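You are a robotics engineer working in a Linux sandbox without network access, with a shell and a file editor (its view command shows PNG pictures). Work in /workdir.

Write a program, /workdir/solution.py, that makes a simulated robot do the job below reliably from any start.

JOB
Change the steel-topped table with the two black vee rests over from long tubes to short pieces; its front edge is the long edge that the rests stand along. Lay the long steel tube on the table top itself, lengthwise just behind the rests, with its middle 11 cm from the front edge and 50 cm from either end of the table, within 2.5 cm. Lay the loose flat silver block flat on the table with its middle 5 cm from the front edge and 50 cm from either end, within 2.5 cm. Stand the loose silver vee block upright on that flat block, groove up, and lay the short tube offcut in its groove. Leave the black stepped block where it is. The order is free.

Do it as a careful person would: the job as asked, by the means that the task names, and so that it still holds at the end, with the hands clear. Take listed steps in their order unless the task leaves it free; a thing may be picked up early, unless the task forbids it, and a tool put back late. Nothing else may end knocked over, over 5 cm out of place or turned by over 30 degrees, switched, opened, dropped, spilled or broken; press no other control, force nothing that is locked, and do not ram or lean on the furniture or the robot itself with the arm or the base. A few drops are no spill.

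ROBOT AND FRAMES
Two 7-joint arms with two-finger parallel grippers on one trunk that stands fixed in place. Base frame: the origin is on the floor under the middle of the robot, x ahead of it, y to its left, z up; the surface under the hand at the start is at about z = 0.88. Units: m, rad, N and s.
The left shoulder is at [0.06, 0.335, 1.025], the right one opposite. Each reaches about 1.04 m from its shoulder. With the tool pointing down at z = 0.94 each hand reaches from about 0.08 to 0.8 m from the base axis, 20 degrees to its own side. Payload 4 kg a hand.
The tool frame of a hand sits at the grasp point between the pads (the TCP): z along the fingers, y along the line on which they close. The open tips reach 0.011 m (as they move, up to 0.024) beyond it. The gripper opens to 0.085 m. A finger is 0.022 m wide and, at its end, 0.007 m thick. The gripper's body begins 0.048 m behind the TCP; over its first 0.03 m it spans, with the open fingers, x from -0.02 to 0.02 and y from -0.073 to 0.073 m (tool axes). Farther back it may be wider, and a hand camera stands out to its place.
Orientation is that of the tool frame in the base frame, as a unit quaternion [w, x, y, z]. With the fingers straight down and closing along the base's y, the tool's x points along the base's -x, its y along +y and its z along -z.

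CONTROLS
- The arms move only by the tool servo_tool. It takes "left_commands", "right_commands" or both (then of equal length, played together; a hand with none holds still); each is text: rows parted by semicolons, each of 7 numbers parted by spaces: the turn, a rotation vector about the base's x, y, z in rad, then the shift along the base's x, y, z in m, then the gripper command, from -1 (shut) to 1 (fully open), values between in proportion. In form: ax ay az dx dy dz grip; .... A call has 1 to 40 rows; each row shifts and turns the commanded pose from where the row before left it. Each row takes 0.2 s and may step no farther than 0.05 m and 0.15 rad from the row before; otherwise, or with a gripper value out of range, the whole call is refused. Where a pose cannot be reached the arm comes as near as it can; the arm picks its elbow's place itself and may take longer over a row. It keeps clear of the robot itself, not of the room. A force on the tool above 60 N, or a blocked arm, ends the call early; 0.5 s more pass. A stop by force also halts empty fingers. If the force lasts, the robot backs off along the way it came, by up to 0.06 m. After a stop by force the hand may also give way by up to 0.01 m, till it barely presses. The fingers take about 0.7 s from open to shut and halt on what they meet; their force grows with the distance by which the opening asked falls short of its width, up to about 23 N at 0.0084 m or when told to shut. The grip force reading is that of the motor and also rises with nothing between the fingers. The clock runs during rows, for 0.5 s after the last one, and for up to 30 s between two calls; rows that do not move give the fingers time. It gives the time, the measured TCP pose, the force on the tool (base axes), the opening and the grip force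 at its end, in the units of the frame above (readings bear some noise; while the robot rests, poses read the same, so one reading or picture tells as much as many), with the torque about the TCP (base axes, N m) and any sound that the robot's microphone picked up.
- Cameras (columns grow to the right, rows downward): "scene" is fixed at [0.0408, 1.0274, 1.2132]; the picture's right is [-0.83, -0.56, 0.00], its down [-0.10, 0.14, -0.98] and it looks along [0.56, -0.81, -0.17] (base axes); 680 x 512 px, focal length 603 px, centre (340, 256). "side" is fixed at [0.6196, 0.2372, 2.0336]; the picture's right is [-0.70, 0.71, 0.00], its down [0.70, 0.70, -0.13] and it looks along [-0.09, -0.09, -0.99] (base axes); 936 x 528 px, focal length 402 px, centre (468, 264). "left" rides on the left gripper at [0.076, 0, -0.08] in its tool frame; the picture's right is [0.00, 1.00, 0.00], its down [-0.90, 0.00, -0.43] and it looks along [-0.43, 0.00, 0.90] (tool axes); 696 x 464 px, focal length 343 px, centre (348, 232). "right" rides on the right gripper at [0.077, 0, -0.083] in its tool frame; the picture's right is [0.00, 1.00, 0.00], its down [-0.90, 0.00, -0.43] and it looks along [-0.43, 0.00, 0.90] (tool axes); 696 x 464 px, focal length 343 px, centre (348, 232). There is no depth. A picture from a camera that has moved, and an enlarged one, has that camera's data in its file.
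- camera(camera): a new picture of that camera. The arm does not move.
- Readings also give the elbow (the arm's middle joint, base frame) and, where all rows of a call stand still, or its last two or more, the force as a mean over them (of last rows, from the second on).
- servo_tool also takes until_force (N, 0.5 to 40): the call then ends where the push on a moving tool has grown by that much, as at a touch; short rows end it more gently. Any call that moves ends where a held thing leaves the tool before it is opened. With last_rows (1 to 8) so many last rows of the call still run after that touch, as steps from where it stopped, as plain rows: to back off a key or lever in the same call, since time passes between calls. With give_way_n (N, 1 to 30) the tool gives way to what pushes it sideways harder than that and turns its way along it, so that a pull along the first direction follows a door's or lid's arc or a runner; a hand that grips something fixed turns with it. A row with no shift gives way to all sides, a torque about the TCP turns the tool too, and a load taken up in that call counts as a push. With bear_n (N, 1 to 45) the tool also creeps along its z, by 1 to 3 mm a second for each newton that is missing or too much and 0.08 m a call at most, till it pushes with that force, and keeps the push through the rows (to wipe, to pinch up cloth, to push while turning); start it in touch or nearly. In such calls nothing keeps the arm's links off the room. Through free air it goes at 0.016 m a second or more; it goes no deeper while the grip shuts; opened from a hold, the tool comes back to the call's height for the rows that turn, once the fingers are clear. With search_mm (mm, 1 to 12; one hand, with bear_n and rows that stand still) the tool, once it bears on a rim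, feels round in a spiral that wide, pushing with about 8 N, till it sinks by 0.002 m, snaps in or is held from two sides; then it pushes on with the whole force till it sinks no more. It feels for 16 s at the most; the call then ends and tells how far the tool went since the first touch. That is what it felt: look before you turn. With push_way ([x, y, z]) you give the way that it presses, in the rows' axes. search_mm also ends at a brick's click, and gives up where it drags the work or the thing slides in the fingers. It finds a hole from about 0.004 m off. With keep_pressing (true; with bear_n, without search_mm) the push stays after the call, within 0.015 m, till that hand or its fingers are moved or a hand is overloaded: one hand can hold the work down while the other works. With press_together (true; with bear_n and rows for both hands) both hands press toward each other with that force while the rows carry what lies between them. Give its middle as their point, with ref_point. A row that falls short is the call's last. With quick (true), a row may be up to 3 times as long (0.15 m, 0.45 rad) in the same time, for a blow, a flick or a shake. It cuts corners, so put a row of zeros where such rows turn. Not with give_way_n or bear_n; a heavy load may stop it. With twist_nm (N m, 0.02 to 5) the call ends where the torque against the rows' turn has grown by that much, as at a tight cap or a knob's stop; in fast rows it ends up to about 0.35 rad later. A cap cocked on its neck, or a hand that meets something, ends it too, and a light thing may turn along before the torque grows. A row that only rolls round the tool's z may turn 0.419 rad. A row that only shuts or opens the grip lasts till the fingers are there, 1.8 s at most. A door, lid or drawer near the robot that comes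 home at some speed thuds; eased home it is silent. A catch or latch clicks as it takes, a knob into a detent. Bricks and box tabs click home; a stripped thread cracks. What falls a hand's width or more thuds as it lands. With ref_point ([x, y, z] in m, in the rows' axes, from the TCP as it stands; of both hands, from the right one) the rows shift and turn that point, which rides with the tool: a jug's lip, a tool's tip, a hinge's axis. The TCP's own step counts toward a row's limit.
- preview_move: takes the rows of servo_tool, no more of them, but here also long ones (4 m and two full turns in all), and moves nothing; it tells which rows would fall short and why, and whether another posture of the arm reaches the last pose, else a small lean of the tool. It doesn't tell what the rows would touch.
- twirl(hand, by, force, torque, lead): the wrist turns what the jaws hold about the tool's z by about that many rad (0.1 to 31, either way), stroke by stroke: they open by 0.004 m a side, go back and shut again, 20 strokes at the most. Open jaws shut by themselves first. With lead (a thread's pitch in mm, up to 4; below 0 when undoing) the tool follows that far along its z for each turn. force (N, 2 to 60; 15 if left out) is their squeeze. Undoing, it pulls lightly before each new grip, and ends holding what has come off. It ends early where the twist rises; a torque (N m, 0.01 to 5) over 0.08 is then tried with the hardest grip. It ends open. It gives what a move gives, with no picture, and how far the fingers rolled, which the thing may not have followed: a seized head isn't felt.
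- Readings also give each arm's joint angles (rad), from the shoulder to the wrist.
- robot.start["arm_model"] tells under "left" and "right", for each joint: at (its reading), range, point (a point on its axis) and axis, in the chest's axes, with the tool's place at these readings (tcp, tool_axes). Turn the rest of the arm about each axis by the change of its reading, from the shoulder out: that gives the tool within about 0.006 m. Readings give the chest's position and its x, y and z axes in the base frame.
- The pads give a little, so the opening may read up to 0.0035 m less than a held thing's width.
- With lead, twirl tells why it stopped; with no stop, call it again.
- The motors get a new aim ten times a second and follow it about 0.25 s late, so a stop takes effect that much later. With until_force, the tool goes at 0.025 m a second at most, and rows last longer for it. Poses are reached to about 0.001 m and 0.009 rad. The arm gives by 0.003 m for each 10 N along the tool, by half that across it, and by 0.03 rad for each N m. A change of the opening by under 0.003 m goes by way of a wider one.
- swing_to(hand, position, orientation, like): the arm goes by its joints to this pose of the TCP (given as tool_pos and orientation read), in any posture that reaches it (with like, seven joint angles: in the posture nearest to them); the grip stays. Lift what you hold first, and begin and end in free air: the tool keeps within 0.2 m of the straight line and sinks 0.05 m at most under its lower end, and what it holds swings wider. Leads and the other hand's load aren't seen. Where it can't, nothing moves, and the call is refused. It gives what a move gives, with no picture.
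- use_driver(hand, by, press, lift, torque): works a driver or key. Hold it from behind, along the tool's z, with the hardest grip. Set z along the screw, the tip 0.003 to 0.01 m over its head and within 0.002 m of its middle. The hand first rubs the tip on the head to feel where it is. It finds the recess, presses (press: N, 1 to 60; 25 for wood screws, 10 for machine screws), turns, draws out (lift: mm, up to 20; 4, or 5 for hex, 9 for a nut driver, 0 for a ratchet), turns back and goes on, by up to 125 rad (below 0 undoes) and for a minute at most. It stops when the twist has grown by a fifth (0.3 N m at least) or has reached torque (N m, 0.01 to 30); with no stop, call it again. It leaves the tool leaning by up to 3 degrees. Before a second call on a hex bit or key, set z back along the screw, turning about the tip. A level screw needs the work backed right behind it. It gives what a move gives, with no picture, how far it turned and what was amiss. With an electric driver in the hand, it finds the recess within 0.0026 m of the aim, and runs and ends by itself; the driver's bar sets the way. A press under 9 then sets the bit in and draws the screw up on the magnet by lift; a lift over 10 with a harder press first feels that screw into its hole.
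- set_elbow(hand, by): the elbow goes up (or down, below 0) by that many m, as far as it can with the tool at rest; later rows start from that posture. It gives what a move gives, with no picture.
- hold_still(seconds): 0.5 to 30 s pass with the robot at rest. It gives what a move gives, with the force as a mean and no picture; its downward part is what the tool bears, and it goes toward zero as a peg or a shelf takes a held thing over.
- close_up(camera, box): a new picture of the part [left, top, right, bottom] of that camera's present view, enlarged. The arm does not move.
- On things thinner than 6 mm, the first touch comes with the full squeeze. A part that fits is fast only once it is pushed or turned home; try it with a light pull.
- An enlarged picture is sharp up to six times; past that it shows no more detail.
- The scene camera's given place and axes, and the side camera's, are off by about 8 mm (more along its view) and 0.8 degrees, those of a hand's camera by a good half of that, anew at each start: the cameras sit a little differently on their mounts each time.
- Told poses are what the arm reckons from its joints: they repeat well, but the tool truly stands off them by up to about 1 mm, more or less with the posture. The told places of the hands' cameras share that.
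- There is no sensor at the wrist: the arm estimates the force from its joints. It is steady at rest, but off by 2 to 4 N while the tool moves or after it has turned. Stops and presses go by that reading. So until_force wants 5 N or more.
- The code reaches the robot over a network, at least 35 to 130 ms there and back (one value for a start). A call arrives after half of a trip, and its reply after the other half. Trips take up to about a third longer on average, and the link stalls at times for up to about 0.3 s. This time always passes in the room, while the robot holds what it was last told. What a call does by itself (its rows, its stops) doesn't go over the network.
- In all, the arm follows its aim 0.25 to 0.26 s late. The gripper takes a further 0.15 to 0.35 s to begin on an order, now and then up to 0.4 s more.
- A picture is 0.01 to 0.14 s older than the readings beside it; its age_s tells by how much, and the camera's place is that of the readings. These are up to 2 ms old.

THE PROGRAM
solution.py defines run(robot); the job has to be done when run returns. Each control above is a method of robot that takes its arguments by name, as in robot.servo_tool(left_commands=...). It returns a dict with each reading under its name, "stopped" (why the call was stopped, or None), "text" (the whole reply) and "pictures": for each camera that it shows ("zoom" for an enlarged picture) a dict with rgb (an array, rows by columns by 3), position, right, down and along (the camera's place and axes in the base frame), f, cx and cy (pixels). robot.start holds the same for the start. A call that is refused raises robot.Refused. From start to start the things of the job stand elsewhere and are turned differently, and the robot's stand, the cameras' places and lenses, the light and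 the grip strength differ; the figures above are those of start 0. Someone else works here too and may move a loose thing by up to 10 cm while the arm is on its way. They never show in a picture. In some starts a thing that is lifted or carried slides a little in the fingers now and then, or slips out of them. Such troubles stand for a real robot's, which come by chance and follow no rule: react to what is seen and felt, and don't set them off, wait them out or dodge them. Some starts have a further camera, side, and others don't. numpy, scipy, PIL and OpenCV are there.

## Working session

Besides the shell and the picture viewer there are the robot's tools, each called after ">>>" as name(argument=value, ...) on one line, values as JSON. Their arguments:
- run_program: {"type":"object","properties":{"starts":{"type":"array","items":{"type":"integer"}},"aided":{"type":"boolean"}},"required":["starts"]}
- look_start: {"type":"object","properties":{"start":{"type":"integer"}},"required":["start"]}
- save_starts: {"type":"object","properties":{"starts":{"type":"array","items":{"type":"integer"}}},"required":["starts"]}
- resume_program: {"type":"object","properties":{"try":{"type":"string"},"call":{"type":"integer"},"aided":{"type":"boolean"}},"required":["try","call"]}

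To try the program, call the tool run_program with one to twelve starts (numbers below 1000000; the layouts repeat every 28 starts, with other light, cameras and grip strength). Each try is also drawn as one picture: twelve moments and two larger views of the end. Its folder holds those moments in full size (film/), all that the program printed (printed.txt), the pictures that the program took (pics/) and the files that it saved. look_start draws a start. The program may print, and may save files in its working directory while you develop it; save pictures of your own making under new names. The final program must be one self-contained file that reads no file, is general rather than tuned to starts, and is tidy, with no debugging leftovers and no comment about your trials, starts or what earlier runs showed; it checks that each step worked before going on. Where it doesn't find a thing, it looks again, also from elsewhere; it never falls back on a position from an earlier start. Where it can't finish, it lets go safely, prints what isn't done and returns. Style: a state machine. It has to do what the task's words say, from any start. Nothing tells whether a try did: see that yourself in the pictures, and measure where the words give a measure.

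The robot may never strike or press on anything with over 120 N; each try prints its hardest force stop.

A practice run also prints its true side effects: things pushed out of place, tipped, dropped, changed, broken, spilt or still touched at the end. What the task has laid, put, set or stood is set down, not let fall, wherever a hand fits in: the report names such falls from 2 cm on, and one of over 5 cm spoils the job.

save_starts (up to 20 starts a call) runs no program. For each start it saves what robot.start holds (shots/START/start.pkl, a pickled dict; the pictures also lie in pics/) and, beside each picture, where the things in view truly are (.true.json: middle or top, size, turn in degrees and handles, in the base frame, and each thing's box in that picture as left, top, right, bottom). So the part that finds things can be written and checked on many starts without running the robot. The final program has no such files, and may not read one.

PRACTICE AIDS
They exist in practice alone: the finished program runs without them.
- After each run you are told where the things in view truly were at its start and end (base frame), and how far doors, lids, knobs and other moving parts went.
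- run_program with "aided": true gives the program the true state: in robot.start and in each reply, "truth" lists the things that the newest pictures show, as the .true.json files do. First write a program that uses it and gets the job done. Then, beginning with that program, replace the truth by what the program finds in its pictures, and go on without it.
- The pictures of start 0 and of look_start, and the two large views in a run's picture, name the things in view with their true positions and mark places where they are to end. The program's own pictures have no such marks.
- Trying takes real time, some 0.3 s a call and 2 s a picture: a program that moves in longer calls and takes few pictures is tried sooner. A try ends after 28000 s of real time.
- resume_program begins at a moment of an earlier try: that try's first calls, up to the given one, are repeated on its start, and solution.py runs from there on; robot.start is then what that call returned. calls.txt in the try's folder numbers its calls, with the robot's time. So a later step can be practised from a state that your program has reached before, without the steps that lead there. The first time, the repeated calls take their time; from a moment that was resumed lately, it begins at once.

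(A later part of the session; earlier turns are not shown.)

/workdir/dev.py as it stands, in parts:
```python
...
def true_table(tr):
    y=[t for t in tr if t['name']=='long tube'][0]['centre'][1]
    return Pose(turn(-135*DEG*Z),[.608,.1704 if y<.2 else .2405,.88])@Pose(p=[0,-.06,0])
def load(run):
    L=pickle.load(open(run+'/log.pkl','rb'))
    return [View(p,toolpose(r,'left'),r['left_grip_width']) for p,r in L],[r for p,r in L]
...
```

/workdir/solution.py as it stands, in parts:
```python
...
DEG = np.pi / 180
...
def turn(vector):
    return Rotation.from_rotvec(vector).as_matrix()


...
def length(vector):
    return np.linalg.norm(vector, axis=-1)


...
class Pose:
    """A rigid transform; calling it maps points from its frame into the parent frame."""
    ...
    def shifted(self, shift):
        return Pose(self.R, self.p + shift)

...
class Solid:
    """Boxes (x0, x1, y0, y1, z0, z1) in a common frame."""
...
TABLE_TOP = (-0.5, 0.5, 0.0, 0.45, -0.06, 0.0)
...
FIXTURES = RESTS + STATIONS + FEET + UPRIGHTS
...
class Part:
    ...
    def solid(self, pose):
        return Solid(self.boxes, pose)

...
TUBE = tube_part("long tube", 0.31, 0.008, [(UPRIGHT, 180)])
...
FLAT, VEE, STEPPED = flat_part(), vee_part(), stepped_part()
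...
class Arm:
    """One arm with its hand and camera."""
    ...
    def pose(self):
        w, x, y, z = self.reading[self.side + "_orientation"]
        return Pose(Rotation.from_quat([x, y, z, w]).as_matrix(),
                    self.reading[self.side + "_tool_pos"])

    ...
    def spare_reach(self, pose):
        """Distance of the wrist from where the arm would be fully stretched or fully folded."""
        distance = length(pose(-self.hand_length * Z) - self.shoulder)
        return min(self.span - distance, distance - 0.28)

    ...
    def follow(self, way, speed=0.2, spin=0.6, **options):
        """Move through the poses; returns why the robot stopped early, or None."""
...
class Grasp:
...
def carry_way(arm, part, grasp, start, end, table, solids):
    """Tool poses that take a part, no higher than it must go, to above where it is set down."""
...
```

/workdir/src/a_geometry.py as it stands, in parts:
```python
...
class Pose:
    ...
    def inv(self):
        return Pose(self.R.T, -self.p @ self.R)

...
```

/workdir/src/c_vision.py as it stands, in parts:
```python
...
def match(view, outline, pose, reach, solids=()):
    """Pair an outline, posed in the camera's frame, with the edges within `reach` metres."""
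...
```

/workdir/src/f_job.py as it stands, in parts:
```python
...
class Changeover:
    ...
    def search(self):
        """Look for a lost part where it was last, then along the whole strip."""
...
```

```bash
cd /workdir; nproc; for s in 4 6 12; do echo == $s; tail -n 12 runs/008_start$s/log.txt | cut -c1-260; done; grep -h "^real\|^table" runs/008_*/log.txt
```

```text
2
== 4
plan tube offcut [-0.7 52.1 68.7] yaw 89.7 tilt 0 pick [349.9  17.8  27.5] yaw 89.6 tilt 15 0.052 0.074
  preview left hand would fall short: row 25, 26, 27, 28, 29, 30, 31, 32, 33, 34, 35 (row 25: joint 6, 7 at its end (1 is at the shoulder); short by 0.032 m and 0.192 rad; another posture of the arm reaches the last pose)
plan tube offcut [-0.7 52.1 68.7] yaw 89.7 tilt 30 pick [350.   25.9  27.5] yaw 89.6 tilt 15 0.052 0.074
  preview left hand would fall short: row 25, 26, 27, 28, 29, 30, 31, 32, 33, 34, 35 (row 25: joint 6, 7 at its end (1 is at the shoulder); short by 0.036 m and 0.227 rad; another posture of the arm reaches the last pose)
plan tube offcut [-0.7 52.1 67.7] yaw 89.7 tilt 0 pick [350.   21.9  27.9] yaw 89.6 tilt 0 0.052 0.074
  preview left hand would fall short: row 25, 26, 27, 28, 29, 30, 31, 32, 33, 34, 35 (row 25: joint 6, 7 at its end (1 is at the shoulder); short by 0.045 m and 0.262 rad; another posture of the arm reaches the last pose)
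plan tube offcut [-0.7 52.1 68.7] yaw 89.7 tilt 30 pick [350.   21.9  25.4] yaw 89.6 tilt 0 0.052 0.074
  preview left hand would fall short: row 25, 26, 27, 28, 29, 30, 31, 32, 33, 34, 35 (row 25: joint 6, 7 at its end (1 is at the shoulder); short by 0.03 m and 0.175 rad; another posture of the arm reaches the last pose)
plan tube offcut [-0.7 52.1 67.7] yaw 89.7 tilt 0 pick [350.   24.   29.1] yaw 89.6 tilt 8 0.052 0.074
  preview left hand would fall short: row 24, 25, 26, 27, 28, 29, 30, 31, 32, 33, 34, 35 (row 24: joint 6, 7 at its end (1 is at the shoulder); short by 0.011 m and 0.07 rad; another posture of the arm reaches the last pose)
STATE WITHDRAW tube offcut
real 768.4478135108948 cpu 99.156007338
== 6
left 0.003307245445531453
STATE RELEASE vee block
  #74 servo 161.9 [-0.7 50.1 64.8] F [1.1, 0.6, 0.9] w 0.0569 0.0 [-0.3  0.5 -0.4  1.8 -0.4  0.6  1.1] 
  #75 servo 164.1 [ -0.7  10.  132.9] F [-0.3, 0.7, 0.1] w 0.0569 0.0 [-0.4  0.3 -0.4  1.7 -0.4  0.8  1.1] 
STATE CHECK vee block
  #76 servo 165.5 [ -0.8  10.1 133. ] F [-0.5, 0.9, 0.6] w 0.0852 0.0 [-0.4  0.3 -0.4  1.7 -0.4  0.8  1.1] 
  pic 16
sighting vee block [-0.8 51.5 47.5] yaw 90.0 tilt 0 0.83 1.0 TRUE [-0.9 51.8 46.8] -90.0 0
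STATE CHOOSE vee block
STATE APPROACH tube offcut
STATE WITHDRAW tube offcut
real 727.3307213783264 cpu 96.319110649
== 12
plan flat block [-0.  46.  12.5] yaw -0.0 tilt 0 pick [-378.4   65.6   21.7] yaw 175.9 tilt 38 0.075 0.0853
no way to [-324.8   61.8   91.7] yaw 175.9 tilt 38
plan flat block [ 0.  41.  12.5] yaw -0.0 tilt 0 pick [-378.9   65.7   21.6] yaw 175.9 tilt 30 0.075 0.0853
no way to [-338.6   62.8   91.6] yaw 175.9 tilt 30
plan flat block [ 0.  50.  12.5] yaw -0.0 tilt 0 pick [-378.2   65.6   21.5] yaw 175.9 tilt 45 0.075 0.0853
no way to [-308.3   60.6   91.5] yaw 175.9 tilt 45
plan flat block [ 0.  50.  12.5] yaw -0.0 tilt 0 pick [-372.3   65.2   23.7] yaw 175.9 tilt 30 0.075 0.0853
no way to [-332.    62.3   93.7] yaw 175.9 tilt 30
plan flat block [-0.  46.  12.5] yaw -0.0 tilt 0 pick [-377.6   65.6   23.7] yaw 175.9 tilt 38 0.075 0.0853
no way to [-324.1   61.7   93.7] yaw 175.9 tilt 38
STATE WITHDRAW flat block
real 582.2953288555145 cpu 82.987947782
table 0.65
table [0.5653 0.2827 0.8796] 0.78 pads 0.95 [-0.0004  0.001  -0.0078]
real 799.9969794750214 cpu 95.874583479
table 0.62
table [0.5653 0.283  0.8798] 0.74 pads 0.96 [-0.0001 -0.0037  0.0031]
real 807.2420046329498 cpu 106.240933646
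table 0.7
table [0.5655 0.2123 0.88  ] 0.75 pads 0.96 [-0.0014  0.0012 -0.0152]
real 809.0105440616608 cpu 103.865608058
table 0.64
table [0.565  0.2115 0.8801] 0.77 pads 0.88 [ 0.0016  0.0025 -0.0014]
real 582.2953288555145 cpu 82.987947782
table 0.67
table [0.5656 0.2127 0.8791] 0.75 pads 0.92 [-0.0042  0.0025 -0.0042]
real 821.5773913860321 cpu 99.724520791
table 0.62
table [0.5657 0.213  0.8791] 0.74 pads 0.93 [-0.0031 -0.0007 -0.0082]
real 822.2174952030182 cpu 106.239997096
table 0.66
table [0.5653 0.2115 0.8795] 0.78 pads 0.97 [-0.0044 -0.0011  0.0009]
real 768.4478135108948 cpu 99.156007338
table 0.45
table [0.5656 0.2117 0.8806] 0.77 pads 0.9 [0.0039 0.0008 0.0094]
real 801.4474875926971 cpu 92.962827414
table 0.59
table [0.5657 0.2829 0.8802] 0.76 pads 0.92 [ 0.0014 -0.004  -0.0025]
real 727.3307213783264 cpu 96.319110649
table 0.61
table [0.5657 0.2829 0.8806] 0.76 pads 0.93 [ 0.0014  0.0007 -0.0064]
real 804.7128508090973 cpu 96.755180542
table 0.65
table [0.5655 0.2123 0.8803] 0.78 pads 0.95 [ 0.0044 -0.0013  0.0037]
real 813.4937319755554 cpu 100.076975435
table 0.73
table [0.5654 0.2827 0.8794] 0.77 pads 0.93 [ 0.0072  0.0004 -0.0038]
real 765.503559589386 cpu 94.938483263
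```

```bash
cd /workdir && for s in 2 3 10; do echo == $s; grep -v "^  pic\|^  #.*\] $\|STATE CHOOSE\|STATE GRIP\|STATE CHECK\|STATE CARRY\|STATE SET\|STATE REL\|carry None" runs/008_start$s/log.txt | cut -c1-200 | sed -n '9,$p' | head -n -6; done
```

```text
== 2
sighting tube offcut [395.2  18.8  12.5] yaw 17.9 tilt 0 0.75 3.5 TRUE [395.4  19.8  12.9] 17.0 0
STATE APPROACH long tube
plan long tube [ 0.  97.5 12.5] yaw 0.0 tilt 0 pick [ 0.5 60.2 52.7] yaw 180.0 tilt 0 0.025 0.047
sighting long tube [ 0.5 60.4 36.5] yaw -0.0 tilt 0 0.9 0.4 TRUE [ 0.2 60.2 39.9] 0.0 0
left 0.001400283296439754
sighting long tube [ 0.  97.7 11.2] yaw -0.0 tilt 0 0.78 1.5 TRUE [ 0.2 98.4 12.9] 0.0 1
STATE APPROACH flat block
plan flat block [ 0.  50.  12.5] yaw 0.0 tilt 0 pick [-373.6   31.1   21.1] yaw 160.0 tilt 23 0.075 0.0853
sighting flat block [-375.9   32.2   12.5] yaw 70.3 tilt 0 0.86 1.0 TRUE [-376.    31.9   12.9] 70.0 0
in hand flat block [ 0.9 50.8 38.1] yaw 0.1 tilt 0 0.96 [-0.0004  0.0001 -0.0001  0.      0.0008 -0.    ] TRUE [ 0.2 51.7 39.9] 0.0 0
left 0.0009621061026622014
sighting flat block [-0.8 51.2 12.5] yaw -0.1 tilt 0 0.93 1.0 TRUE [-1.3 51.7 12.9] 0.0 0
STATE APPROACH vee block
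plan vee block [-0.8 51.2 47.5] yaw 89.9 tilt 0 pick [389.   80.1  32.4] yaw -0.0 tilt 15 0.05 0.064
sighting vee block [389.9  80.   22.5] yaw 0.0 tilt 0 0.88 1.0 TRUE [389.8  80.7  22.9] 0.0 0
in hand vee block [-0.8 50.7 67.7] yaw 89.9 tilt 0 0.91 [-0.0006  0.0005 -0.0008 -0.      0.0059  0.    ] TRUE [-1.3 51.7 68.9] 90.0 0
left 0.0011538142385124973
sighting vee block [-1.5 51.6 47.5] yaw 89.5 tilt 0 0.84 1.0 TRUE [-2.  52.4 47.9] 90.0 0
STATE APPROACH tube offcut
plan tube offcut [-1.5 51.6 69.7] yaw 89.5 tilt 0 pick [395.2  18.8  25.4] yaw 107.9 tilt 0 0.052 0.074
sighting tube offcut [395.   19.1  12.5] yaw 17.5 tilt 0 0.91 1.0 TRUE [395.4  19.8  12.9] 17.0 0
in hand tube offcut [ 0.7 51.4 92. ] yaw 89.5 tilt 0 0.96 [-0.0015  0.     -0.     -0.      0.      0.    ] TRUE [-0.6 52.4 93.9] 90.0 1
left 0.002946432634150447
sighting tube offcut [-12.9  52.1  67.7] yaw 87.6 tilt 0 0.84 0.7 TRUE [-2.  52.4 69.9] 90.0 4
STATE APPROACH tube offcut
plan tube offcut [-1.5 51.6 69.7] yaw 89.5 tilt 0 pick [-12.9  52.1  80.6] yaw 177.6 tilt 0 0.052 0.074
sighting tube offcut [-13.   52.5  67.7] yaw 87.8 tilt 0 0.82 0.7 TRUE [-2.  52.4 69.9] 90.0 4
in hand tube offcut [-1.  52.1 73.2] yaw 89.5 tilt 0 0.63 [-0.      0.      0.0199  0.     -0.      0.    ] TRUE [10.8 52.4 89.9] 89.0 19
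left 0.000616272300614096
sighting tube offcut [-2.9 54.1 67.7] yaw 89.3 tilt 0 0.78 1.0 TRUE [ 1.6 54.5 69.9] 90.0 22
STATE INSPECT tube offcut
== 3
sighting tube offcut [464.1  71.2  12.5] yaw 6.3 tilt 0 0.59 3.2 TRUE [465.2  69.   12.9] 0.0 0
STATE APPROACH long tube
plan long tube [ 0.  97.5 12.5] yaw -0.0 tilt 0 pick [ 0.3 60.2 52.3] yaw 180.0 tilt 0 0.025 0.047
sighting long tube [ 0.3 60.2 36.3] yaw -0.0 tilt 0 0.88 0.4 TRUE [ 0.6 60.3 39.9] 0.0 0
left 0.002980626913689254
sighting long tube [ 0.5 97.8  9.9] yaw 0.0 tilt 0 0.75 1.6 TRUE [-0.1 97.8 12.9] 0.0 0
STATE APPROACH flat block
plan flat block [ 0.  50.  12.5] yaw -0.0 tilt 0 pick [-367.1   60.    21.6] yaw 179.8 tilt 30 0.075 0.0853
sighting flat block [-370.2   60.2   12.5] yaw 90.0 tilt 0 0.84 1.0 TRUE [-369.9   60.7   12.9] 90.0 0
in hand flat block [-0.5 48.5 29.7] yaw 0.2 tilt 1 0.91 [-0.0086 -0.      0.0117 -0.      0.0264  0.    ] TRUE [-0.8 50.4 33.9] 0.0 5
left 0.0009087648033665924
sighting flat block [-0.9 52.2 12.5] yaw 0.1 tilt 0 0.87 1.0 TRUE [-0.8 53.3 12.9] 0.0 0
STATE APPROACH vee block
plan vee block [-0.9 52.2 47.5] yaw 90.1 tilt 0 pick [389.4  80.3  30. ] yaw -0.0 tilt 15 0.05 0.07200000000000001
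sighting vee block [390.1  79.1  22.5] yaw -0.0 tilt 0 0.88 1.0 TRUE [390.2  80.4  22.9] 0.0 0
in hand vee block [-0.4 50.4 60.9] yaw 89.9 tilt 4 0.91 [-0.0035  0.0001  0.0048  0.      0.0662  0.    ] TRUE [-0.1 51.1 61.9] 90.0 2
left 0.0028428752693782353
sighting vee block [-2.2 52.6 47.5] yaw 90.0 tilt 0 0.86 1.0 TRUE [-2.2 53.3 47.9] 90.0 0
STATE APPROACH tube offcut
plan tube offcut [-2.2 52.6 67.7] yaw 90.0 tilt 30 pick [465.4  59.5  27.9] yaw 96.3 tilt 38 0.052 0.074
sighting tube offcut [464.4  68.4  12.5] yaw 0.3 tilt 0 0.8 1.0 TRUE [465.2  69.   12.9] 0.0 0
STATE APPROACH tube offcut
plan tube offcut [-2.2 52.6 67.7] yaw 90.0 tilt 30 pick [464.5  59.3  28.1] yaw 90.3 tilt 30 0.052 0.074
sighting tube offcut [464.2  68.4  12.5] yaw -0.1 tilt 0 0.71 1.0 TRUE [465.2  69.   12.9] 0.0 0
in hand tube offcut [-2.4 52.7 93.9] yaw 89.6 tilt 30 0.94 [ 0.      0.0001  0.0022 -0.      0.      0.    ] TRUE [-2.2 53.3 95.9] 90.0 34
left 0.00151414760126748
sighting tube offcut [-13.8  53.6  67.7] yaw 87.8 tilt 30 0.83 0.8 TRUE [-1.5 54.  69.9] 90.0 35
STATE APPROACH tube offcut
plan tube offcut [-2.2 52.6 69.7] yaw 90.0 tilt 30 pick [-13.8  53.6  80.6] yaw 177.8 tilt 0 0.052 0.074
sighting tube offcut [-13.9  53.6  67.7] yaw 88.1 tilt 30 0.82 0.8 TRUE [-1.5 54.  69.9] 90.0 35
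in hand tube offcut [-3.8 52.7 73.6] yaw 89.7 tilt 30 0.75 [ 0.0015 -0.      0.0187 -0.      0.      0.    ] TRUE [10.5 53.2 87.9] 89.0 18
left 0.00058794350424778
sighting tube offcut [-2.9 55.3 67.7] yaw 90.3 tilt 30 0.82 1.0 TRUE [ 2.  56.1 69.9] 90.0 12
STATE INSPECT tube offcut
== 10
sighting tube offcut [393.9  16.2  12.5] yaw 12.2 tilt 0 0.75 3.4 TRUE [394.1  17.   12.2] -167.0 0
STATE APPROACH long tube
plan long tube [ 0.  97.5 12.5] yaw -0.0 tilt 0 pick [ 0.2 59.9 52.7] yaw 180.0 tilt 0 0.025 0.047
sighting long tube [ 0.2 59.8 37.3] yaw -0.0 tilt 0 0.84 0.4 TRUE [ 0.3 60.6 39.2] 0.0 0
left 0.0073264414561752325
sighting long tube [-0.7 97.4 11.9] yaw 0.0 tilt 0 0.76 1.5 TRUE [-0.3 98.1 12.2] 0.0 6
STATE APPROACH flat block
plan flat block [ 0.  50.  12.5] yaw -0.0 tilt 0 pick [-383.3   38.1   21.6] yaw 160.8 tilt 30 0.075 0.0853
sighting flat block [-385.8   38.8   12.5] yaw 70.6 tilt 0 0.86 1.0 TRUE [-385.8   39.9   12.2] -109.0 0
  #54 servo 122.0 [-190.9   54.5   78.4] F [1.4, -0.2, 1.3] w 0.0 27.5 [-0.3  0.6 -0.1  1.4 -0.2  0.6  0.6] stopped in row 15 (left hand): the held thing left the tool; the commanded pose is now the m
carry stopped in row 15 (left hand): the held thing left the tool; the commanded pose is now the measured one
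STATE SEARCH flat block
sighting flat block [-295.4   34.9   12.5] yaw 30.1 tilt 0 0.81 2.9 TRUE [-296.    36.2   12.2] -150.0 0
STATE APPROACH flat block
plan flat block [ 0.  50.  12.5] yaw -0.0 tilt 0 pick [-294.8   33.8   20.4] yaw 120.1 tilt 15 0.075 0.0853
sighting flat block [-296.2   35.4   12.5] yaw 30.2 tilt 0 0.95 1.0 TRUE [-296.    36.2   12.2] -150.0 0
in hand flat block [-0.8 50.  31.1] yaw -0.1 tilt 0 0.97 [-0.0004 -0.      0.0006 -0.     -0.0079 -0.    ] TRUE [-0.4 51.4 32.2] -180.0 0
left 0.0008251357501894726
sighting flat block [ 0.3 51.8 12.5] yaw 0.5 tilt 0 0.91 1.0 TRUE [ 1.  51.4 12.2] -180.0 0
STATE APPROACH vee block
plan vee block [ 0.3 51.8 47.5] yaw -89.5 tilt 0 pick [369.7 101.3  29.2] yaw 70.3 tilt 8 0.055 0.077
sighting vee block [371.7 107.   22.5] yaw 160.1 tilt 0 0.92 1.0 TRUE [372.3 106.8  22.2] -20.0 0
in hand vee block [-0.5 51.2 71. ] yaw -89.6 tilt 1 0.86 [-0.     -0.0003  0.0012  0.      0.0097 -0.    ] TRUE [-0.4 51.4 71.2] 90.0 0
left 0.0014525109909697869
sighting vee block [ 0.2 51.7 47.5] yaw -89.4 tilt 0 0.78 1.0 TRUE [ 0.3 52.1 47.2] 91.0 0
STATE APPROACH tube offcut
plan tube offcut [ 0.2 51.7 69.7] yaw 90.6 tilt 0 pick [393.9  16.2  25.4] yaw 102.2 tilt 0 0.052 0.074
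sighting tube offcut [393.7  16.8  12.5] yaw 13.5 tilt 0 0.92 1.0 TRUE [394.1  17.   12.2] -167.0 0
in hand tube offcut [ 0.7 51.8 91.5] yaw 90.5 tilt 0 0.96 [-0.0008 -0.     -0.0004  0.     -0.      0.    ] TRUE [ 0.3 52.1 92.2] -90.0 1
left 0.0020968381733770425
sighting tube offcut [ 0.7 51.3 67.7] yaw 90.5 tilt 0 0.92 1.0 TRUE [ 0.3 52.1 69.2] -89.0 2
STATE INSPECT tube offcut
```

```bash
cd /workdir && cat > anom.py <<'EOF'
import sys,re,glob,numpy as np
def vec(s): return np.array([float(x) for x in s.split()])
for d in sorted(sum([glob.glob(f'runs/{a}*') for a in sys.argv[1:]],[]),key=lambda d:(d[:8],int(re.search(r'start(\d+)',d).group(1)))):
    out=[];L=open(d+'/log.txt').read().split('\n');last={};grips={};state=None
    for l in L:
        if l.startswith('STATE'):
            state=l.split()[1];name=' '.join(l.split()[2:])
            if state=='GRIP': grips[name]=grips.get(name,0)+1;last.pop(name,None)
            if state=='SEARCH': out.append('SEARCH:'+name.split()[0 if 'block' in name else 1])
        m=re.match(r'(sighting|in hand) (\w+ \w+) \[(.*?)\] yaw (\S+) tilt (\S+) (\S+) (.*)',l)
        if m:
            k,name,p,yaw,tilt,q,rest=m.groups();p=vec(p);n=name.split()[0 if 'block' in name else 1]
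            t=re.search(r'TRUE \[(.*?)\] (\S+) (\S+)',rest)
            if float(q)<0.6: out.append(f'{state[:4]}:{n} q{q}')
            if t:
                tp=vec(t.group(1));e=p-tp
                if np.linalg.norm(e[:2])>2.7 or abs(e[2])>4.5: out.append(f'{state[:4]}:{n} err{e.round(0)} q{q}')
                if name in last and np.linalg.norm(last[name]-tp)>3 and k=='sighting': out.append(f'MOVED {n} {last[name].round()}->{tp.round()}')
                if k=='sighting': last[name]=tp
            if k=='in hand':
                s=re.match(r'\[(.*?)\]',rest)
                if s:
                    s=vec(s.group(1))
                    if np.linalg.norm(s[:3])>0.004 or abs(s[4])>0.08: out.append(f'slide {n} {(s[[0,2]]*1e3).round()} {s[4]*57.3:.0f}deg(tilt {tilt} true {t.group(3) if t else "?"})')
        if 'left the tool' in l and l.startswith('  #'): out.append('DROP '+name)
        if l.startswith('left ') and float(l.split()[1])>0.0045: out.append(f'left {name} {float(l.split()[1])*1e3:.0f}')
        for w in ('no way','blocked','REFUSED','  preview','Traceback','!'):
            if l.startswith(w) or (w=='REFUSED' and w in l):
                w=l[:60] if w=='!' else w.strip()
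                if not out or not out[-1].startswith(w): out.append(w+' ')
                else: out[-1]+='+'
    print(d[5:],list(grips.values()),'; '.join(out))
EOF
python anom.py 008; python - <<'EOF'
import pickle,numpy as np
s=pickle.load(open('/workdir/shots/0/start.pkl','rb'))
m=s['arm_model']['left']
for k in m: print(k,np.round(m[k],3).tolist())
EOF
grep -B2 -A3 "STATE APPROACH tube offcut" runs/008_start4/log.txt | cut -c1-200; grep "^  #" runs/008_start4/log.txt | tail -8 | cut -c1-150
```

```text
008_start1 [1, 1, 1, 1] MOVED tube [-0. 97. 12.]->[ 5. 98. 12.]
008_start2 [1, 1, 1, 2] CHEC:offcut err[-11.  -0.  -2.] q0.84; APPR:offcut err[-11.   0.  -2.] q0.82; SET_:offcut err[-12.  -0. -17.] q0.63; slide offcut [-0. 20.] -0deg(tilt 0 true 19); CHEC:offcut err[-4. -0. -2.] q0.78; INSP:vee q0.59; MOVED vee [-2. 52. 48.]->[ 1. 55. 48.]
008_start3 [1, 1, 1, 2] SURV:offcut q0.59; slide flat [-9. 12.] 2deg(tilt 1 true 5); slide vee [-4.  5.] 4deg(tilt 4 true 2); CHEC:offcut err[-12.  -0.  -2.] q0.83; APPR:offcut err[-12.  -0.  -2.] q0.82; SET_:offcut err[-14.  -0. -14.] q0.75; slide offcut [ 2. 19.] 0deg(tilt 30 true 18); CHEC:offcut err[-5. -1. -2.] q0.82; INSP:vee q0.55; MOVED vee [-2. 53. 48.]->[ 3. 55. 48.]
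008_start4 [1, 1, 1] left long tube 5; slide flat [-8.  9.] 3deg(tilt 3 true 3); left flat block 5; preview +++++++++++
008_start5 [1, 1, 1, 1] 
008_start6 [1, 1, 1] SURV:offcut err[-204.   38.    1.] q0.71; slide vee [-4.  5.] -1deg(tilt 1 true 1)
008_start7 [1, 1, 1, 1] INSP:tube err[-7.  1.  0.] q0.77; MOVED tube [-2. 98. 11.]->[ 6. 97. 11.]
008_start8 [1, 1, 1, 1] preview +; no way 
008_start9 [1, 1, 1, 1] slide flat [-3.  4.] 0deg(tilt 0 true 2); slide vee [-1.  4.] 1deg(tilt 1 true 1); MOVED tube [-1. 98. 13.]->[ 4. 98. 13.]
008_start10 [1, 2, 1, 1] left long tube 7; DROP flat block; SEARCH:flat
008_start11 [1, 1, 1, 1] slide flat [-7. 10.] 5deg(tilt 5 true 6); slide vee [ 2. 10.] -3deg(tilt 3 true 3); left vee block 7
008_start12 [1] no way +++++++++++
at [-0.052, 0.098, -0.363, 1.345, 0.035, 1.705, 2.837]
range [[-3.054, 3.054], [-2.199, 2.199], [-3.054, 3.054], [0.035, 2.531], [-3.054, 3.054], [-2.042, 2.042], [-3.054, 3.054]]
point [[0.06, 0.33, -0.128], [0.06, 0.335, 0.0], [0.08, 0.343, 0.209], [0.098, 0.338, 0.419], [0.294, 0.27, 0.447], [0.394, 0.238, 0.461], [0.394, 0.238, 0.294]]
axis [[0.0, 0.0, -1.0], [-0.052, 0.999, 0.0], [0.097, 0.005, 0.995], [0.304, 0.952, -0.035], [0.945, -0.298, 0.134], [0.3, 0.954, -0.0], [0.0, -0.0, -1.0]]
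sighting vee block [-0.7 52.1 47.5] yaw 89.7 tilt 0 0.8 1.0 TRUE [-1.6 51.8 47.5] 90.0 0
STATE CHOOSE vee block
STATE APPROACH tube offcut
plan tube offcut [-0.7 52.1 69.7] yaw 89.7 tilt 0 pick [350.   21.9  25.4] yaw 89.6 tilt 0 0.052 0.074
  preview left hand would fall short: row 25, 26, 27, 28, 29, 30, 31, 32, 33, 34, 35 (row 25: joint 6, 7 at its end (1 is at the shoulder); short by 0.043 m and 0.262 rad; another posture of the arm r
plan tube offcut [-0.7 52.1 69.7] yaw 89.7 tilt 0 pick [350.   23.7  26.6] yaw 89.6 tilt 8 0.052 0.074
  #78 servo 157.9 [361.9 106.7  34. ] F [-0.7, 1.3, 0.7] w 0.0582 0.1 [ 1.3  0.5  0.   2.   1.6  0.5 -2.2] 
  #79 servo 159.6 [362.1 106.3  34.2] F [-0.4, -0.5, 1.0] w 0.0499 22.9 [ 1.3  0.5  0.   2.   1.6  0.5 -2.2] 
  #80 servo 166.2 [-1.2 49.  77.3] F [-0.7, 0.3, -6.7] w 0.0499 22.5 [-0.6  0.6 -0.8  2.   2.6 -0.2 -1.9] 
  #82 servo 167.6 [-0.8 49.6 81. ] F [-0.4, -0.5, -7.0] w 0.0499 23.1 [-0.6  0.6 -0.9  2.   2.6 -0.2 -1.9] 
  #83 servo 170.0 [-1.  49.8 60.2] F [-0.2, 1.3, -4.5] w 0.0499 22.7 [-0.6  0.7 -0.9  2.   2.6 -0.1 -1.8] 
  #84 servo 171.2 [-0.8 49.8 59.3] F [0.8, 0.9, -0.1] w 0.057 0.1 [-0.6  0.7 -0.9  2.   2.6 -0.1 -1.8] 
  #85 servo 173.5 [ -1.3 -24.9 129.5] F [0.1, 0.3, -0.7] w 0.057 0.1 [-1.   0.5 -1.1  2.   2.6 -0.3 -1.8] 
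  #86 servo 174.7 [ -1.3 -24.8 129.5] F [-0.1, 0.4, -0.4] w 0.0848 0.0 [-1.   0.5 -1.1  2.   2.6 -0.3 -1.8] Traceback (most recent call last):
  File "<stdin>", line 4, in <module>
    return _wrapfunc(a, 'round', decimals=decimals, out=out)
    return _wrapit(obj, method, *args, **kwds)
    result = getattr(arr, method)(*args, **kwds)
numpy._core._exceptions._UFuncOutputCastingError: Cannot cast ufunc 'multiply' output from dtype('float64') to dtype('bool') with casting rule 'same_kind'
```

```bash
cd /workdir && cat >> dev.py <<'EOF'
def pics(run):
    L=[]
    with open(f'/workdir/runs/{run}/pics.pkl','rb') as f:
        while True:
            try: L.append(pickle.load(f))
            except EOFError: return L
EOF
cat > t12.py <<'EOF'
from dev import *
for run in sys.argv[1:]:
    L=pics(run);T=None;o=[]
    for p,r in L:
        t=[t for t in r['truth'] if t['name']=='long tube']
        if t:
            T=T or true_table(r['truth'])
            if r['t']>75:o.append(f"{r['t']:.0f}s:{(T.inv()(t[0]['centre'])*1e3).round(0)} {t[0]['tilt']}")
    print(run,*o)
EOF
python t12.py 008_start1 008_start7 008_start9 008_start8 008_start10; for s in 1 7 9 10 4; do grep -A7 "STATE SET_DOWN long" runs/008_start$s/log.txt | grep "^  #" | cut -c1-75,110-190; echo; done
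```

```text
008_start1 100s:[ 0. 97. 12.] 0 102s:[ 0. 97. 12.] 0 107s:[ 0. 97. 12.] 0 122s:[ 5. 98. 12.] 4 131s:[ 5. 98. 12.] 4 142s:[ 5. 98. 12.] 4 159s:[ 5. 98. 12.] 4 168s:[ 5. 98. 12.] 4 178s:[ 5. 98. 12.] 4 194s:[ 5. 98. 12.] 4 203s:[ 5. 98. 12.] 4 206s:[ 5. 98. 12.] 4 209s:[ 5. 98. 12.] 4 212s:[ 5. 98. 12.] 4
008_start7 103s:[-2. 98. 12.] 0 105s:[-2. 98. 12.] 0 110s:[-2. 98. 12.] 0 125s:[ 6. 97. 12.] 1 134s:[ 6. 97. 12.] 1 146s:[ 6. 97. 12.] 1 162s:[ 6. 97. 12.] 1 171s:[ 6. 97. 12.] 1 177s:[ 6. 97. 12.] 1 193s:[ 6. 97. 12.] 1 202s:[ 6. 97. 12.] 1 206s:[ 6. 97. 12.] 1 208s:[ 6. 97. 12.] 1 211s:[ 6. 97. 12.] 1
008_start9 78s:[ 0. 60. 39.] 0 106s:[-0. 98. 12.] 0 108s:[-0. 98. 12.] 0 114s:[-0. 98. 12.] 0 130s:[ 4. 98. 12.] 2 140s:[ 4. 98. 12.] 2 148s:[ 4. 98. 12.] 2 164s:[ 4. 98. 12.] 2 173s:[ 4. 98. 12.] 2 183s:[ 4. 98. 12.] 2 198s:[ 4. 98. 12.] 2 207s:[ 4. 98. 12.] 2 210s:[ 4. 98. 12.] 2 213s:[ 4. 98. 12.] 2 215s:[ 4. 98. 12.] 2
008_start8 103s:[-0. 98. 12.] 0 105s:[-0. 98. 12.] 0 109s:[-0. 98. 12.] 0 124s:[ 2. 98. 12.] 1 133s:[ 2. 98. 12.] 1 147s:[ 2. 98. 12.] 1 164s:[ 2. 98. 12.] 1 173s:[ 2. 98. 12.] 1 184s:[ 2. 98. 12.] 1 199s:[ 2. 98. 12.] 1 207s:[ 2. 98. 12.] 1 211s:[ 2. 98. 12.] 1 213s:[ 2. 98. 12.] 1 216s:[ 2. 98. 12.] 1
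008_start10 77s:[ 0. 60. 39.] 0 104s:[-0. 98. 12.] 6 106s:[-0. 98. 12.] 6 110s:[-0. 98. 12.] 6 129s:[ 1. 98. 12.] 8 132s:[ 1. 98. 12.] 8 134s:[ 1. 98. 12.] 8 145s:[ 1. 98. 12.] 8 159s:[ 1. 98. 12.] 8 167s:[ 1. 98. 12.] 8 176s:[ 1. 98. 12.] 8 192s:[ 1. 98. 12.] 8 202s:[ 1. 98. 12.] 8 209s:[ 1. 98. 12.] 8 224s:[ 1. 98. 12.] 8 232s:[ 1. 98. 12.] 8 235s:[ 1. 98. 12.] 8 237s:[ 1. 98. 12.] 8 240s:[ 1. 98. 12.] 8
  #35 servo 87.3 [ -0.2 100.6  48.8] F [0.3, -1.3, -8.2] w 0.0248 35.0 [ 0.
  #36 servo 89.1 [-0.2 98.1 39.2] F [0.4, 1.3, -8.4] w 0.0248 34.7 [ 0.4  0
  #37 servo 91.1 [-0.  97.9 27.3] F [-1.9, -1.7, -3.1] w 0.0248 34.6 [ 0.4 
  #38 servo 92.7 [-0.1 97.9 27.5] F [-0.5, -1.4, 0.4] w 0.0325 0.2 [ 0.4  0
  #39 servo 94.7 [ 1.  96.8 95.8] F [-0.2, 0.4, -0.9] w 0.0325 0.1 [ 0.4  0

  #35 servo 88.5 [ -0.4 101.8  48.7] F [-1.0, 0.0, -7.4] w 0.0248 27.8 [ 0.
  #36 servo 90.3 [ 0.6 98.1 38.7] F [0.3, -1.0, -8.4] w 0.0248 28.6 [ 0.3  
  #37 servo 92.3 [-0.3 97.6 27.8] F [-2.0, 3.3, -3.9] w 0.0248 27.8 [ 0.3  
  #38 servo 94.0 [-0.4 97.7 28. ] F [0.1, 0.2, 0.4] w 0.0316 0.1 [ 0.3  0.8
  #39 servo 96.0 [ 0.1 97.8 96.5] F [0.2, 0.8, -1.0] w 0.0316 0.0 [ 0.3  0.

  #35 servo 92.2 [  0.2 101.1  49.8] F [2.4, -0.9, -8.8] w 0.0247 41.1 [ 0.
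  #36 servo 94.0 [-0.5 98.6 38.3] F [0.0, 0.0, -8.2] w 0.0247 40.7 [ 0.3  0
  #37 servo 96.0 [-0.5 98.1 26.6] F [0.4, 0.7, -6.0] w 0.0247 41.1 [ 0.3  0
  #38 servo 97.6 [ 0.8 97.9 25.9] F [0.2, 0.4, -1.4] w 0.0325 0.1 [ 0.3  0.
  #39 servo 99.6 [-0.4 98.4 96.1] F [1.6, -0.8, -1.8] w 0.0325 0.1 [ 0.3  0

  #35 servo 89.6 [-0.  99.8 49.4] F [0.0, 0.3, -6.6] w 0.0248 33.6 [ 0.3  0
  #36 servo 91.4 [ 0.6 97.8 38.4] F [0.4, -0.7, -8.5] w 0.0248 34.4 [ 0.3  
  #37 servo 93.3 [-0.5 97.8 32.6] F [-0.2, -2.5, 2.9] w 0.0248 33.7 [ 0.3  
  #38 servo 95.5 [-0.5 97.8 32.7] F [-0.5, -1.0, -0.6] w 0.0325 0.3 [ 0.3  
  #39 servo 97.4 [-1.3 95.9 96.6] F [0.9, -0.2, -2.9] w 0.0325 0.0 [ 0.3  0

  #35 servo 88.0 [ -0.3 100.8  48.7] F [1.3, 0.1, -8.8] w 0.025 23.3 [ 0.3 
  #36 servo 89.8 [ 0.3 97.8 39.3] F [0.4, -1.7, -8.9] w 0.025 22.4 [ 0.3  0
  #37 servo 91.8 [ 0.2 97.8 30.4] F [2.5, -2.1, 0.8] w 0.025 22.5 [ 0.3  0.
  #38 servo 94.1 [ 0.1 97.8 30.4] F [-0.1, 0.1, 0.0] w 0.0317 0.0 [ 0.3  0.
  #39 servo 96.0 [ 0.6 96.7 95.4] F [0.6, -1.3, -0.9] w 0.0317 0.1 [ 0.3  0
```

```bash
cd /workdir && for s in 7 1; do grep -A14 "STATE APPROACH flat" runs/008_start$s/log.txt | grep -v "pic\|STATE" | cut -c1-150; echo; done; cat > t13.py <<'EOF'
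from dev import *
run=sys.argv[1];L=pics(run);ims=[np.ascontiguousarray(L[int(k)][0]['rgb'][...,::-1]) for k in sys.argv[2:]]
while len(ims)%2: ims.append(ims[0]*0)
cv2.imwrite('/tmp/v.png',np.vstack([np.hstack(ims[i:i+2]) for i in range(0,len(ims),2)]))
EOF
python t13.py 008_start7 11 12
```

```text
  #49 servo 110.4 [-326.6   60.2   91.4] F [1.9, 1.5, 0.6] w 0.0853 0.1 [ 0.   1.   0.4  0.6  0.   1.1 -0.7] 
sighting flat block [-369.9   60.4   12.5] yaw 89.8 tilt 0 0.87 1.0 TRUE [-370.1   60.4   11.4] 90.0 0
  #51 servo 112.0 [-326.5   60.    91.2] F [1.8, 1.2, 0.4] w 0.0853 0.0 [ 0.   1.   0.4  0.6  0.   1.1 -0.7] 
  #52 servo 117.5 [-366.7   59.3   21.8] F [-1.0, 0.4, 0.5] w 0.0853 0.0 [-0.   1.2  0.3  0.5  0.   1.1 -0.7] 
  #53 servo 119.2 [-366.7   58.9   22.1] F [-2.5, 0.2, 1.6] w 0.0748 27.4 [-0.   1.2  0.3  0.5  0.   1.1 -0.7] 
  #54 servo 125.2 [-0.3 48.8 53.6] F [-0.8, -0.1, -7.0] w 0.0748 27.2 [-0.5  0.5 -0.6  1.8 -0.1  0.5  0.8] 
carry None
in hand flat block [-0.4 52.1 42.3] yaw 0.4 tilt 1 0.96 [-0.0004 -0.      0.0023  0.      0.0333 -0.    ] TRUE [-0.2 52.5 43.4] 0.0 0

  #49 servo 107.4 [-326.2   60.9   92.6] F [-0.3, -1.5, -0.9] w 0.0852 0.0 [ 0.1  1.   0.5  0.6 -0.1  1.2 -0.7] 
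sighting flat block [-369.8   60.    12.5] yaw 89.1 tilt 0 0.84 1.0 TRUE [-370.6   60.    12.4] 90.0 0
  #51 servo 109.0 [-326.5   59.4   91.5] F [0.1, -1.3, -0.6] w 0.0852 0.0 [ 0.1  1.   0.5  0.6 -0.1  1.1 -0.6] 
  #52 servo 114.4 [-367.2   59.2   21.5] F [0.1, 0.5, 0.5] w 0.0852 0.0 [ 0.   1.2  0.5  0.5 -0.1  1.1 -0.6] 
  #53 servo 116.1 [-367.1   59.6   21.9] F [0.1, -1.2, 0.0] w 0.0751 34.5 [ 0.   1.2  0.5  0.5 -0.1  1.1 -0.6] 
  #54 servo 122.1 [-0.9 47.3 53.2] F [-0.1, 2.5, -6.0] w 0.0751 33.7 [-0.4  0.5 -0.5  1.8 -0.3  0.5  1. ] 
carry None
in hand flat block [-0.9 49.9 42.7] yaw 0.0 tilt 1 0.92 [-0.0008 -0.0001  0.0013  0.      0.0083 -0.    ] TRUE [-1.5 50.5 43.4] 1.0 1
```

View /tmp/v.png

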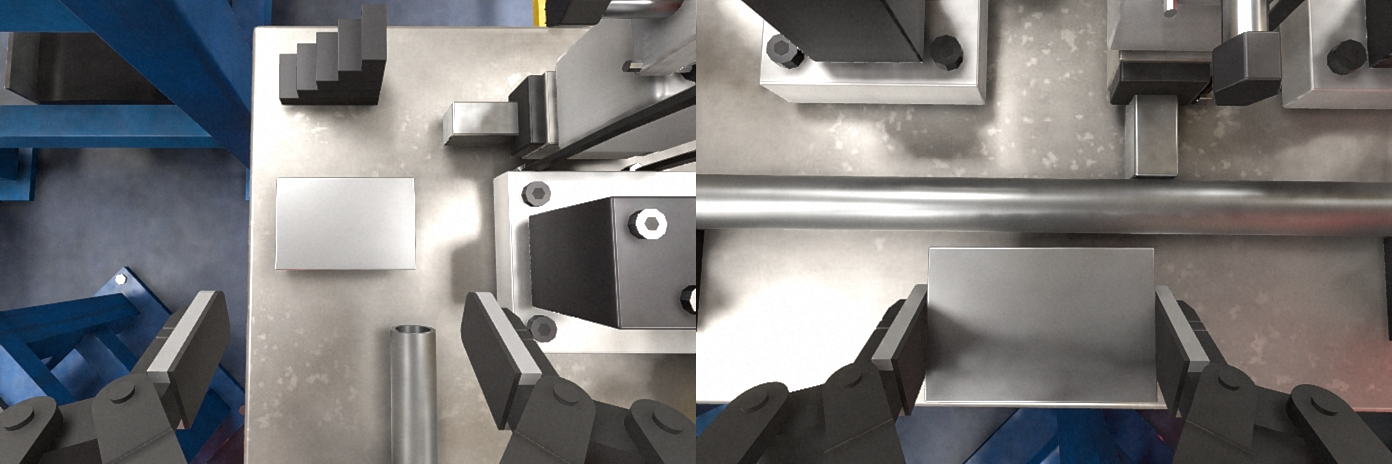

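```bash
cd /workdir && sed -n 54p runs/008_start7/calls.txt | cut -c1-400; cat t11.py; cat head.py | head -30
```

```text
54 125.2 s servo_tool
from dev import *
class R: pass
for s in map(int,sys.argv[1:]) if sys.argv[1:] else range(28):
    r=R();r.start=pickle.load(open(f'shots/{s}/start.pkl','rb'));tr=truth(s);T=true_table(tr.values());arm=Arm(r,'left')
    P={NAMES[n]:Pose(turn(t['yaw']*DEG*Z),[*t['centre'][:2],.88+NAMES[n].half[2]]) for n,t in tr.items() if n in NAMES}
    P[TUBE]=T@Pose(p=[0,.0975,.0125]);P[STEPPED]=T@Pose(p=[-.46,.05,.025]);o=f'{s}'
    for part,under in((FLAT,[]),(VEE,[FLAT]),(OFFCUT,[FLAT,VEE])):
        t=time.time()
        if part is FLAT: G=[(T@Pose(turn(k*90*DEG*Z),[0,y,.0125]),30*(.05-y)) for k in range(4) for y in(.05,.046,.041,.038) if k%2==0 or y<.043]
        elif part is VEE: G=[(P[FLAT]@Pose(turn(k*90*DEG*Z),[0,0,.035]),0) for k in range(4)];G=[(g,.5*abs(g.R[:,0]@T.R[:,0])) for g,c in G]
        else: G=[(P[VEE]@Pose(turn(k*np.pi*Z),[0,0,.0202]),0) for k in range(2)]
        p=next(plans(arm,part,P[part],G,T,[Solid(FIXTURES,T)]+[q.solid(P[q]) for q in P if q is not part and q not in under],[Solid(TABLE_TOP,T)]+[q.solid(P[q]) for q in under]),None)
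        if p is None: o+=' NONE';P[part]=G[0][0];continue
        g=p.grasp;a=p.start@g.hold;b=p.goal@g.hold;P[part]=p.goal
        w=p.way
        o+=f' | w{g.width*1e3:.0f}/{g.opening*1e3:.0f} l{np.arcsin(a.R[2,0])/DEG:.0f} c{g.cost:.1f} wr{arm.wrist_turn(a)/DEG:.0f}>{arm.wrist_turn(b)/DEG:.0f} {(T.inv()(p.goal.p)[1:]*1e3).round()} up{(max(x.p[2] for x in w)-a.p[2])*1e3:.0f} {time.time()-t:.0f}s'
    print(o)
import pickle,time,os
class X:
  def __init__(s,robot):
    s.robot=robot;s.r=robot.start;s.log=[]
    s.T={t['name']:t for t in robot.start['truth']}
    s.U=np.array([-1,-1,0])/2**.5; s.V=np.array([1,-1,0])/2**.5
    s.O=np.array([.608,.1703 if s.T['long tube']['centre'][1]<.2 else .2405,.88])-0.06*s.V
  def w(s,u,v,z): return s.O+u*s.U+v*s.V+[0,0,z]
  def t(s,p): d=np.array(p)-s.O; return np.array([d@s.U,d@s.V,d[2]])
  def move(s,h,p=None,R=None,g=1,step=0.04,hold=0,**kw):
    r=s.r; p0=np.array(r[h+'_tool_pos']); R0=q2R(r[h+'_orientation'])
    p=p0 if p is None else p; R=R0 if R is None else R
    w=Rot.from_matrix(R@R0.T).as_rotvec(); d=p-p0
    n=int(max(1,np.ceil(np.linalg.norm(d)/step),np.ceil(np.linalg.norm(w)/0.14)))
    row=' '.join(f'{x:.6f}' for x in [*w/n,*d/n,g])
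    s.r=r=s.robot.servo_tool(**{h+'_commands':';'.join([row]*n+[f'0 0 0 0 0 0 {g}']*hold)},**kw)
    print('move',r['t'],r['stopped'],s.t(r[h+'_tool_pos']).round(4),(np.array(r[h+'_tool_pos'])-p).round(4),r[h+'_wrist_force'],r[h+'_ft_torque'],r[h+'_grip_width'],r[h+'_finger_force'],{k:v for k,v in r.items() if not k.startswith(('left','right','chest','t','pictures','stopped'))})
  def snap(s,h,box=None):
    r=s.robot.camera(camera=h) if box is None else s.robot.close_up(camera=h,box=box)
    s.log.append((r,s.r)); pickle.dump(s.log,open('log.pkl','wb')); return r
  def truth(s): print([(t['name'],s.t(t['centre']).round(4),t['yaw'],t['tilt'],t['foot_top_z']) for t in s.r['truth'] if 'centre' in t])
```

```bash
cd /workdir && cp solution.py sol_v1_dev.py && cat src/*.py > solution.py && cat >> solution.py <<'EOF'
def run(robot):
    np.set_printoptions(suppress=True)
    import pickle
    s0=pickle.load(open('/workdir/shots/7/start.pkl','rb')) if 0 else None
    print([k for k in robot.start], list(robot.start['pictures']))
    T=Pose(turn(-135*DEG*Z),[.5657,.2829,.8806])
    arm=Arm(robot,'left');arm.asked_opening=0
    start=T@Pose(turn(90*DEG*Z),[-.37,.0604,.0125]);g=Grasp(start.inv()@arm.pose,.075,0)
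    goal=T@Pose(p=[0,.05,.0125])
    way=carry_way(arm,FLAT,g,arm.pose,goal@g.hold,T,[Solid(FIXTURES,T),TUBE.solid(T@Pose(p=[0,.0975,.0125])),Solid(TABLE_TOP,T)])
    for w in way:
        arm.follow([w],speed=.13);r=robot.camera(camera='scene')
        print((T.inv()(w.p)*1e3).round(),(T.inv()(arm.pose.p)*1e3).round(),[((T.inv()(t['centre'])*1e3).round(),t['tilt']) for t in r['truth'] if t['name'] in('long tube','setup block')])
EOF
```

```text
(no output)
```

>>> resume_program(try="008_start7", call=53, aided=true)

```text
start 7: the program ran to its end; ended at 129 s after 8 calls; force stops 0; side effects: setup block is still touched; setup block doesn't lie flat; picture: runs/009_start7/film.png
truly, at the start (base frame, m): long tube middle [0.608, 0.241, 0.919], turned -135.0 degrees; setup block middle [0.87, 0.502, 0.892], turned -45.0 degrees; vee block middle [0.331, -0.027, 0.902], turned -165.0 degrees; tube offcut middle [0.361, 0.064, 0.892], turned -137.0 degrees
truly, at the end (base frame, m): long tube middle [0.627, 0.206, 0.892], turned -135.0 degrees; transfer table top [0.615, 0.233, 0.88], turned -135.0 degrees; setup block middle [0.606, 0.244, 0.925], turned -135.0 degrees; vee block middle [0.331, -0.027, 0.902], turned -165.0 degrees; tube offcut middle [0.361, 0.064, 0.892], turned -137.0 degrees
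['stopped', 'text', 't', 'left_tool_pos', 'left_orientation', 'left_wrist_force', 'left_mean force', 'left_ft_torque', 'left_grip_width', 'left_finger_force', 'left_joint angles', 'left_elbow', 'right_tool_pos', 'right_orientation', 'right_wrist_force', 'right_mean force', 'right_ft_torque', 'right_grip_width', 'right_finger_force', 'right_joint angles', 'right_elbow', "left joints allow a turn about the tool's z of", 'chest position', 'chest axes', 'truth', 'pictures', 'arm_model'] []
[-367.   59.   42.] [-366.   57.   28.] [(array([-2., 98., 11.]), 0), (array([-369.,   57.,   17.]), 1)]
[-352.   54.   78.] [-348.   50.   26.] [(array([-2., 98., 11.]), 0), (array([-351.,   50.,   15.]), 4)]
[-111.   52.   78.] [-111.   52.   78.] [(array([11., 98., 11.]), 2), (array([-113.,   61.,   68.]), 35)]
[-1. 47. 54.] [-1. 47. 54.] [(array([11., 98., 11.]), 2), (array([-1., 56., 44.]), 35)]
```

```bash
cd /workdir && cat src/*.py > solution.py && cat >> solution.py <<'EOF'
def run(robot):
    np.set_printoptions(suppress=True)
    T=Pose(turn(-135*DEG*Z),[.5657,.2829,.8806])
    arm=Arm(robot,'left');arm.asked_opening=0
    p=arm.pose
    def show():
        r=arm.reading;print(r['t'],(T.inv()(arm.pose.p)*1e3).round(),r['left_wrist_force'],r['left_joint angles'],r['left_elbow'],r['stopped'],round(arm.spare_reach(arm.pose),3),[l for l in r['text'].split('\n') if not l.startswith(('left_','right_','chest','t:'))])
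    arm.follow([p.shifted(.02*Z)],speed=.13);show()
    arm.reading=robot.hold_still(seconds=2);show()
    arm.follow([p.shifted(.05*Z)],speed=.03);show()
    arm.reading=robot.hold_still(seconds=2);show()
    arm.reading=robot.set_elbow(hand='left',by=.2);show()
    arm.follow([p.shifted(.05*Z)],speed=.03);show()
EOF
```

```text
(no output)
```

>>> resume_program(try="008_start7", call=53, aided=true)

```text
start 7: the program ran to its end; ended at 133 s after 6 calls; force stops 0; side effects: setup block is still touched; picture: runs/010_start7/film.png
truly, at the start (base frame, m): long tube middle [0.608, 0.241, 0.919], turned -135.0 degrees; setup block middle [0.87, 0.502, 0.892], turned -45.0 degrees; vee block middle [0.331, -0.027, 0.902], turned -165.0 degrees; tube offcut middle [0.361, 0.064, 0.892], turned -137.0 degrees
truly, at the end (base frame, m): long tube middle [0.636, 0.215, 0.892], turned -135.0 degrees; transfer table top [0.615, 0.233, 0.88], turned -135.0 degrees; setup block middle [0.863, 0.502, 0.895], turned -45.0 degrees; vee block middle [0.331, -0.027, 0.902], turned -165.0 degrees; tube offcut middle [0.361, 0.064, 0.892], turned -137.0 degrees; step block middle [0.926, 0.573, 0.905], turned -45.0 degrees
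120.2 [-366.   58.   28.] [-1.1, 0.3, -7.4] [-0.028, 1.178, 0.344, 0.421, 0.007, 1.161, -0.688] [0.4491, 0.346, 1.1839] None 0.02 ["left joints allow a turn about the tool's z of: [3.84, -2.443]"]
122.8 [-365.   57.   24.] [-1.2, 0.8, -7.0] [-0.026, 1.183, 0.344, 0.424, 0.007, 1.159, -0.686] [0.45, 0.3459, 1.1821] None 0.021 []
126.4 [-364.   56.   25.] [-0.9, -0.7, -5.7] [-0.054, 1.248, 0.335, 0.253, 0.002, 1.3, -0.672] [0.4592, 0.3569, 1.157] stopped in row 12 (left hand): the arm was blocked; the commanded pose is now the measured one 0.011 ["left joints allow a turn about the tool's z of: [3.665, -2.443]", 'stops so far: 1', 'stopped in row 12 (left hand): the arm was blocked; the commanded pose is now the measured one']
129.0 [-364.   56.   25.] [0.2, -0.4, -6.6] [-0.054, 1.248, 0.335, 0.253, 0.002, 1.302, -0.67] [0.4592, 0.3569, 1.157] None 0.011 ['stops so far: 1']
129.9 [-364.   56.   25.] [-0.1, -0.6, -6.2] [-0.054, 1.248, 0.335, 0.253, 0.002, 1.3, -0.67] [0.459, 0.357, 1.156] None 0.011 ['left hand out of reach, approached as far as the arm can: row 1', 'stops so far: 1']
133.2 [-362.   55.   24.] [0.4, 0.5, -5.6] [-0.04, 1.227, 0.339, 0.305, 0.012, 1.269, -0.677] [0.456, 0.352, 1.164] stopped in row 11 (left hand): the arm was blocked; the commanded pose is now the measured one 0.013 ["left joints allow a turn about the tool's z of: [3.84, -2.443]", 'stops so far: 2', 'stopped in row 11 (left hand): the arm was blocked; the commanded pose is now the measured one']
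```

```bash
cd /workdir && cat src/*.py > solution.py && cat >> solution.py <<'EOF'
def run(robot):
    np.set_printoptions(suppress=True)
    T=Pose(turn(-135*DEG*Z),[.5657,.2829,.8806])
    arm=Arm(robot,'left');arm.asked_opening=0
    p=arm.pose
    arm.follow([Pose(p.R,T([-.36,.038,.03]))],speed=.03)
    arm.follow([Pose(p.R,T([-.29,.038,.03]))],speed=.05)
    arm.follow([Pose(p.R,T([-.29,.038,.06]))],speed=.05)
    for lean,xs in ((30,(-.29,-.32,-.35)),(45,(-.32,-.35,-.38)),(60,(-.35,-.38,-.41)),(15,(-.25,-.28,-.31))):
      R=p.R@turn((lean-30)*DEG*Y)
      for x in xs:
        arm.follow([Pose(R,T([x,.03,.06]))],speed=.08);z0=arm.pose.p[2]
        arm.follow([Pose(R,T([x,.03,.10]))],speed=.13)
        r=arm.reading;h=lambda q:length((q-arm.shoulder)[:2])
        xe,xw,xt=h(np.array(r['left_elbow'])),h(arm.pose(-arm.hand_length*Z)),h(arm.pose.p)
        print(lean,x,round((z0-.8806)*1e3),round((arm.pose.p[2]-.8806)*1e3),np.round([xe,xw,xt,19.4*xe+18.8*xw+16.7*xt],2),r['left_wrist_force'][2],r['stopped'])
EOF
```

```text
(no output)
```

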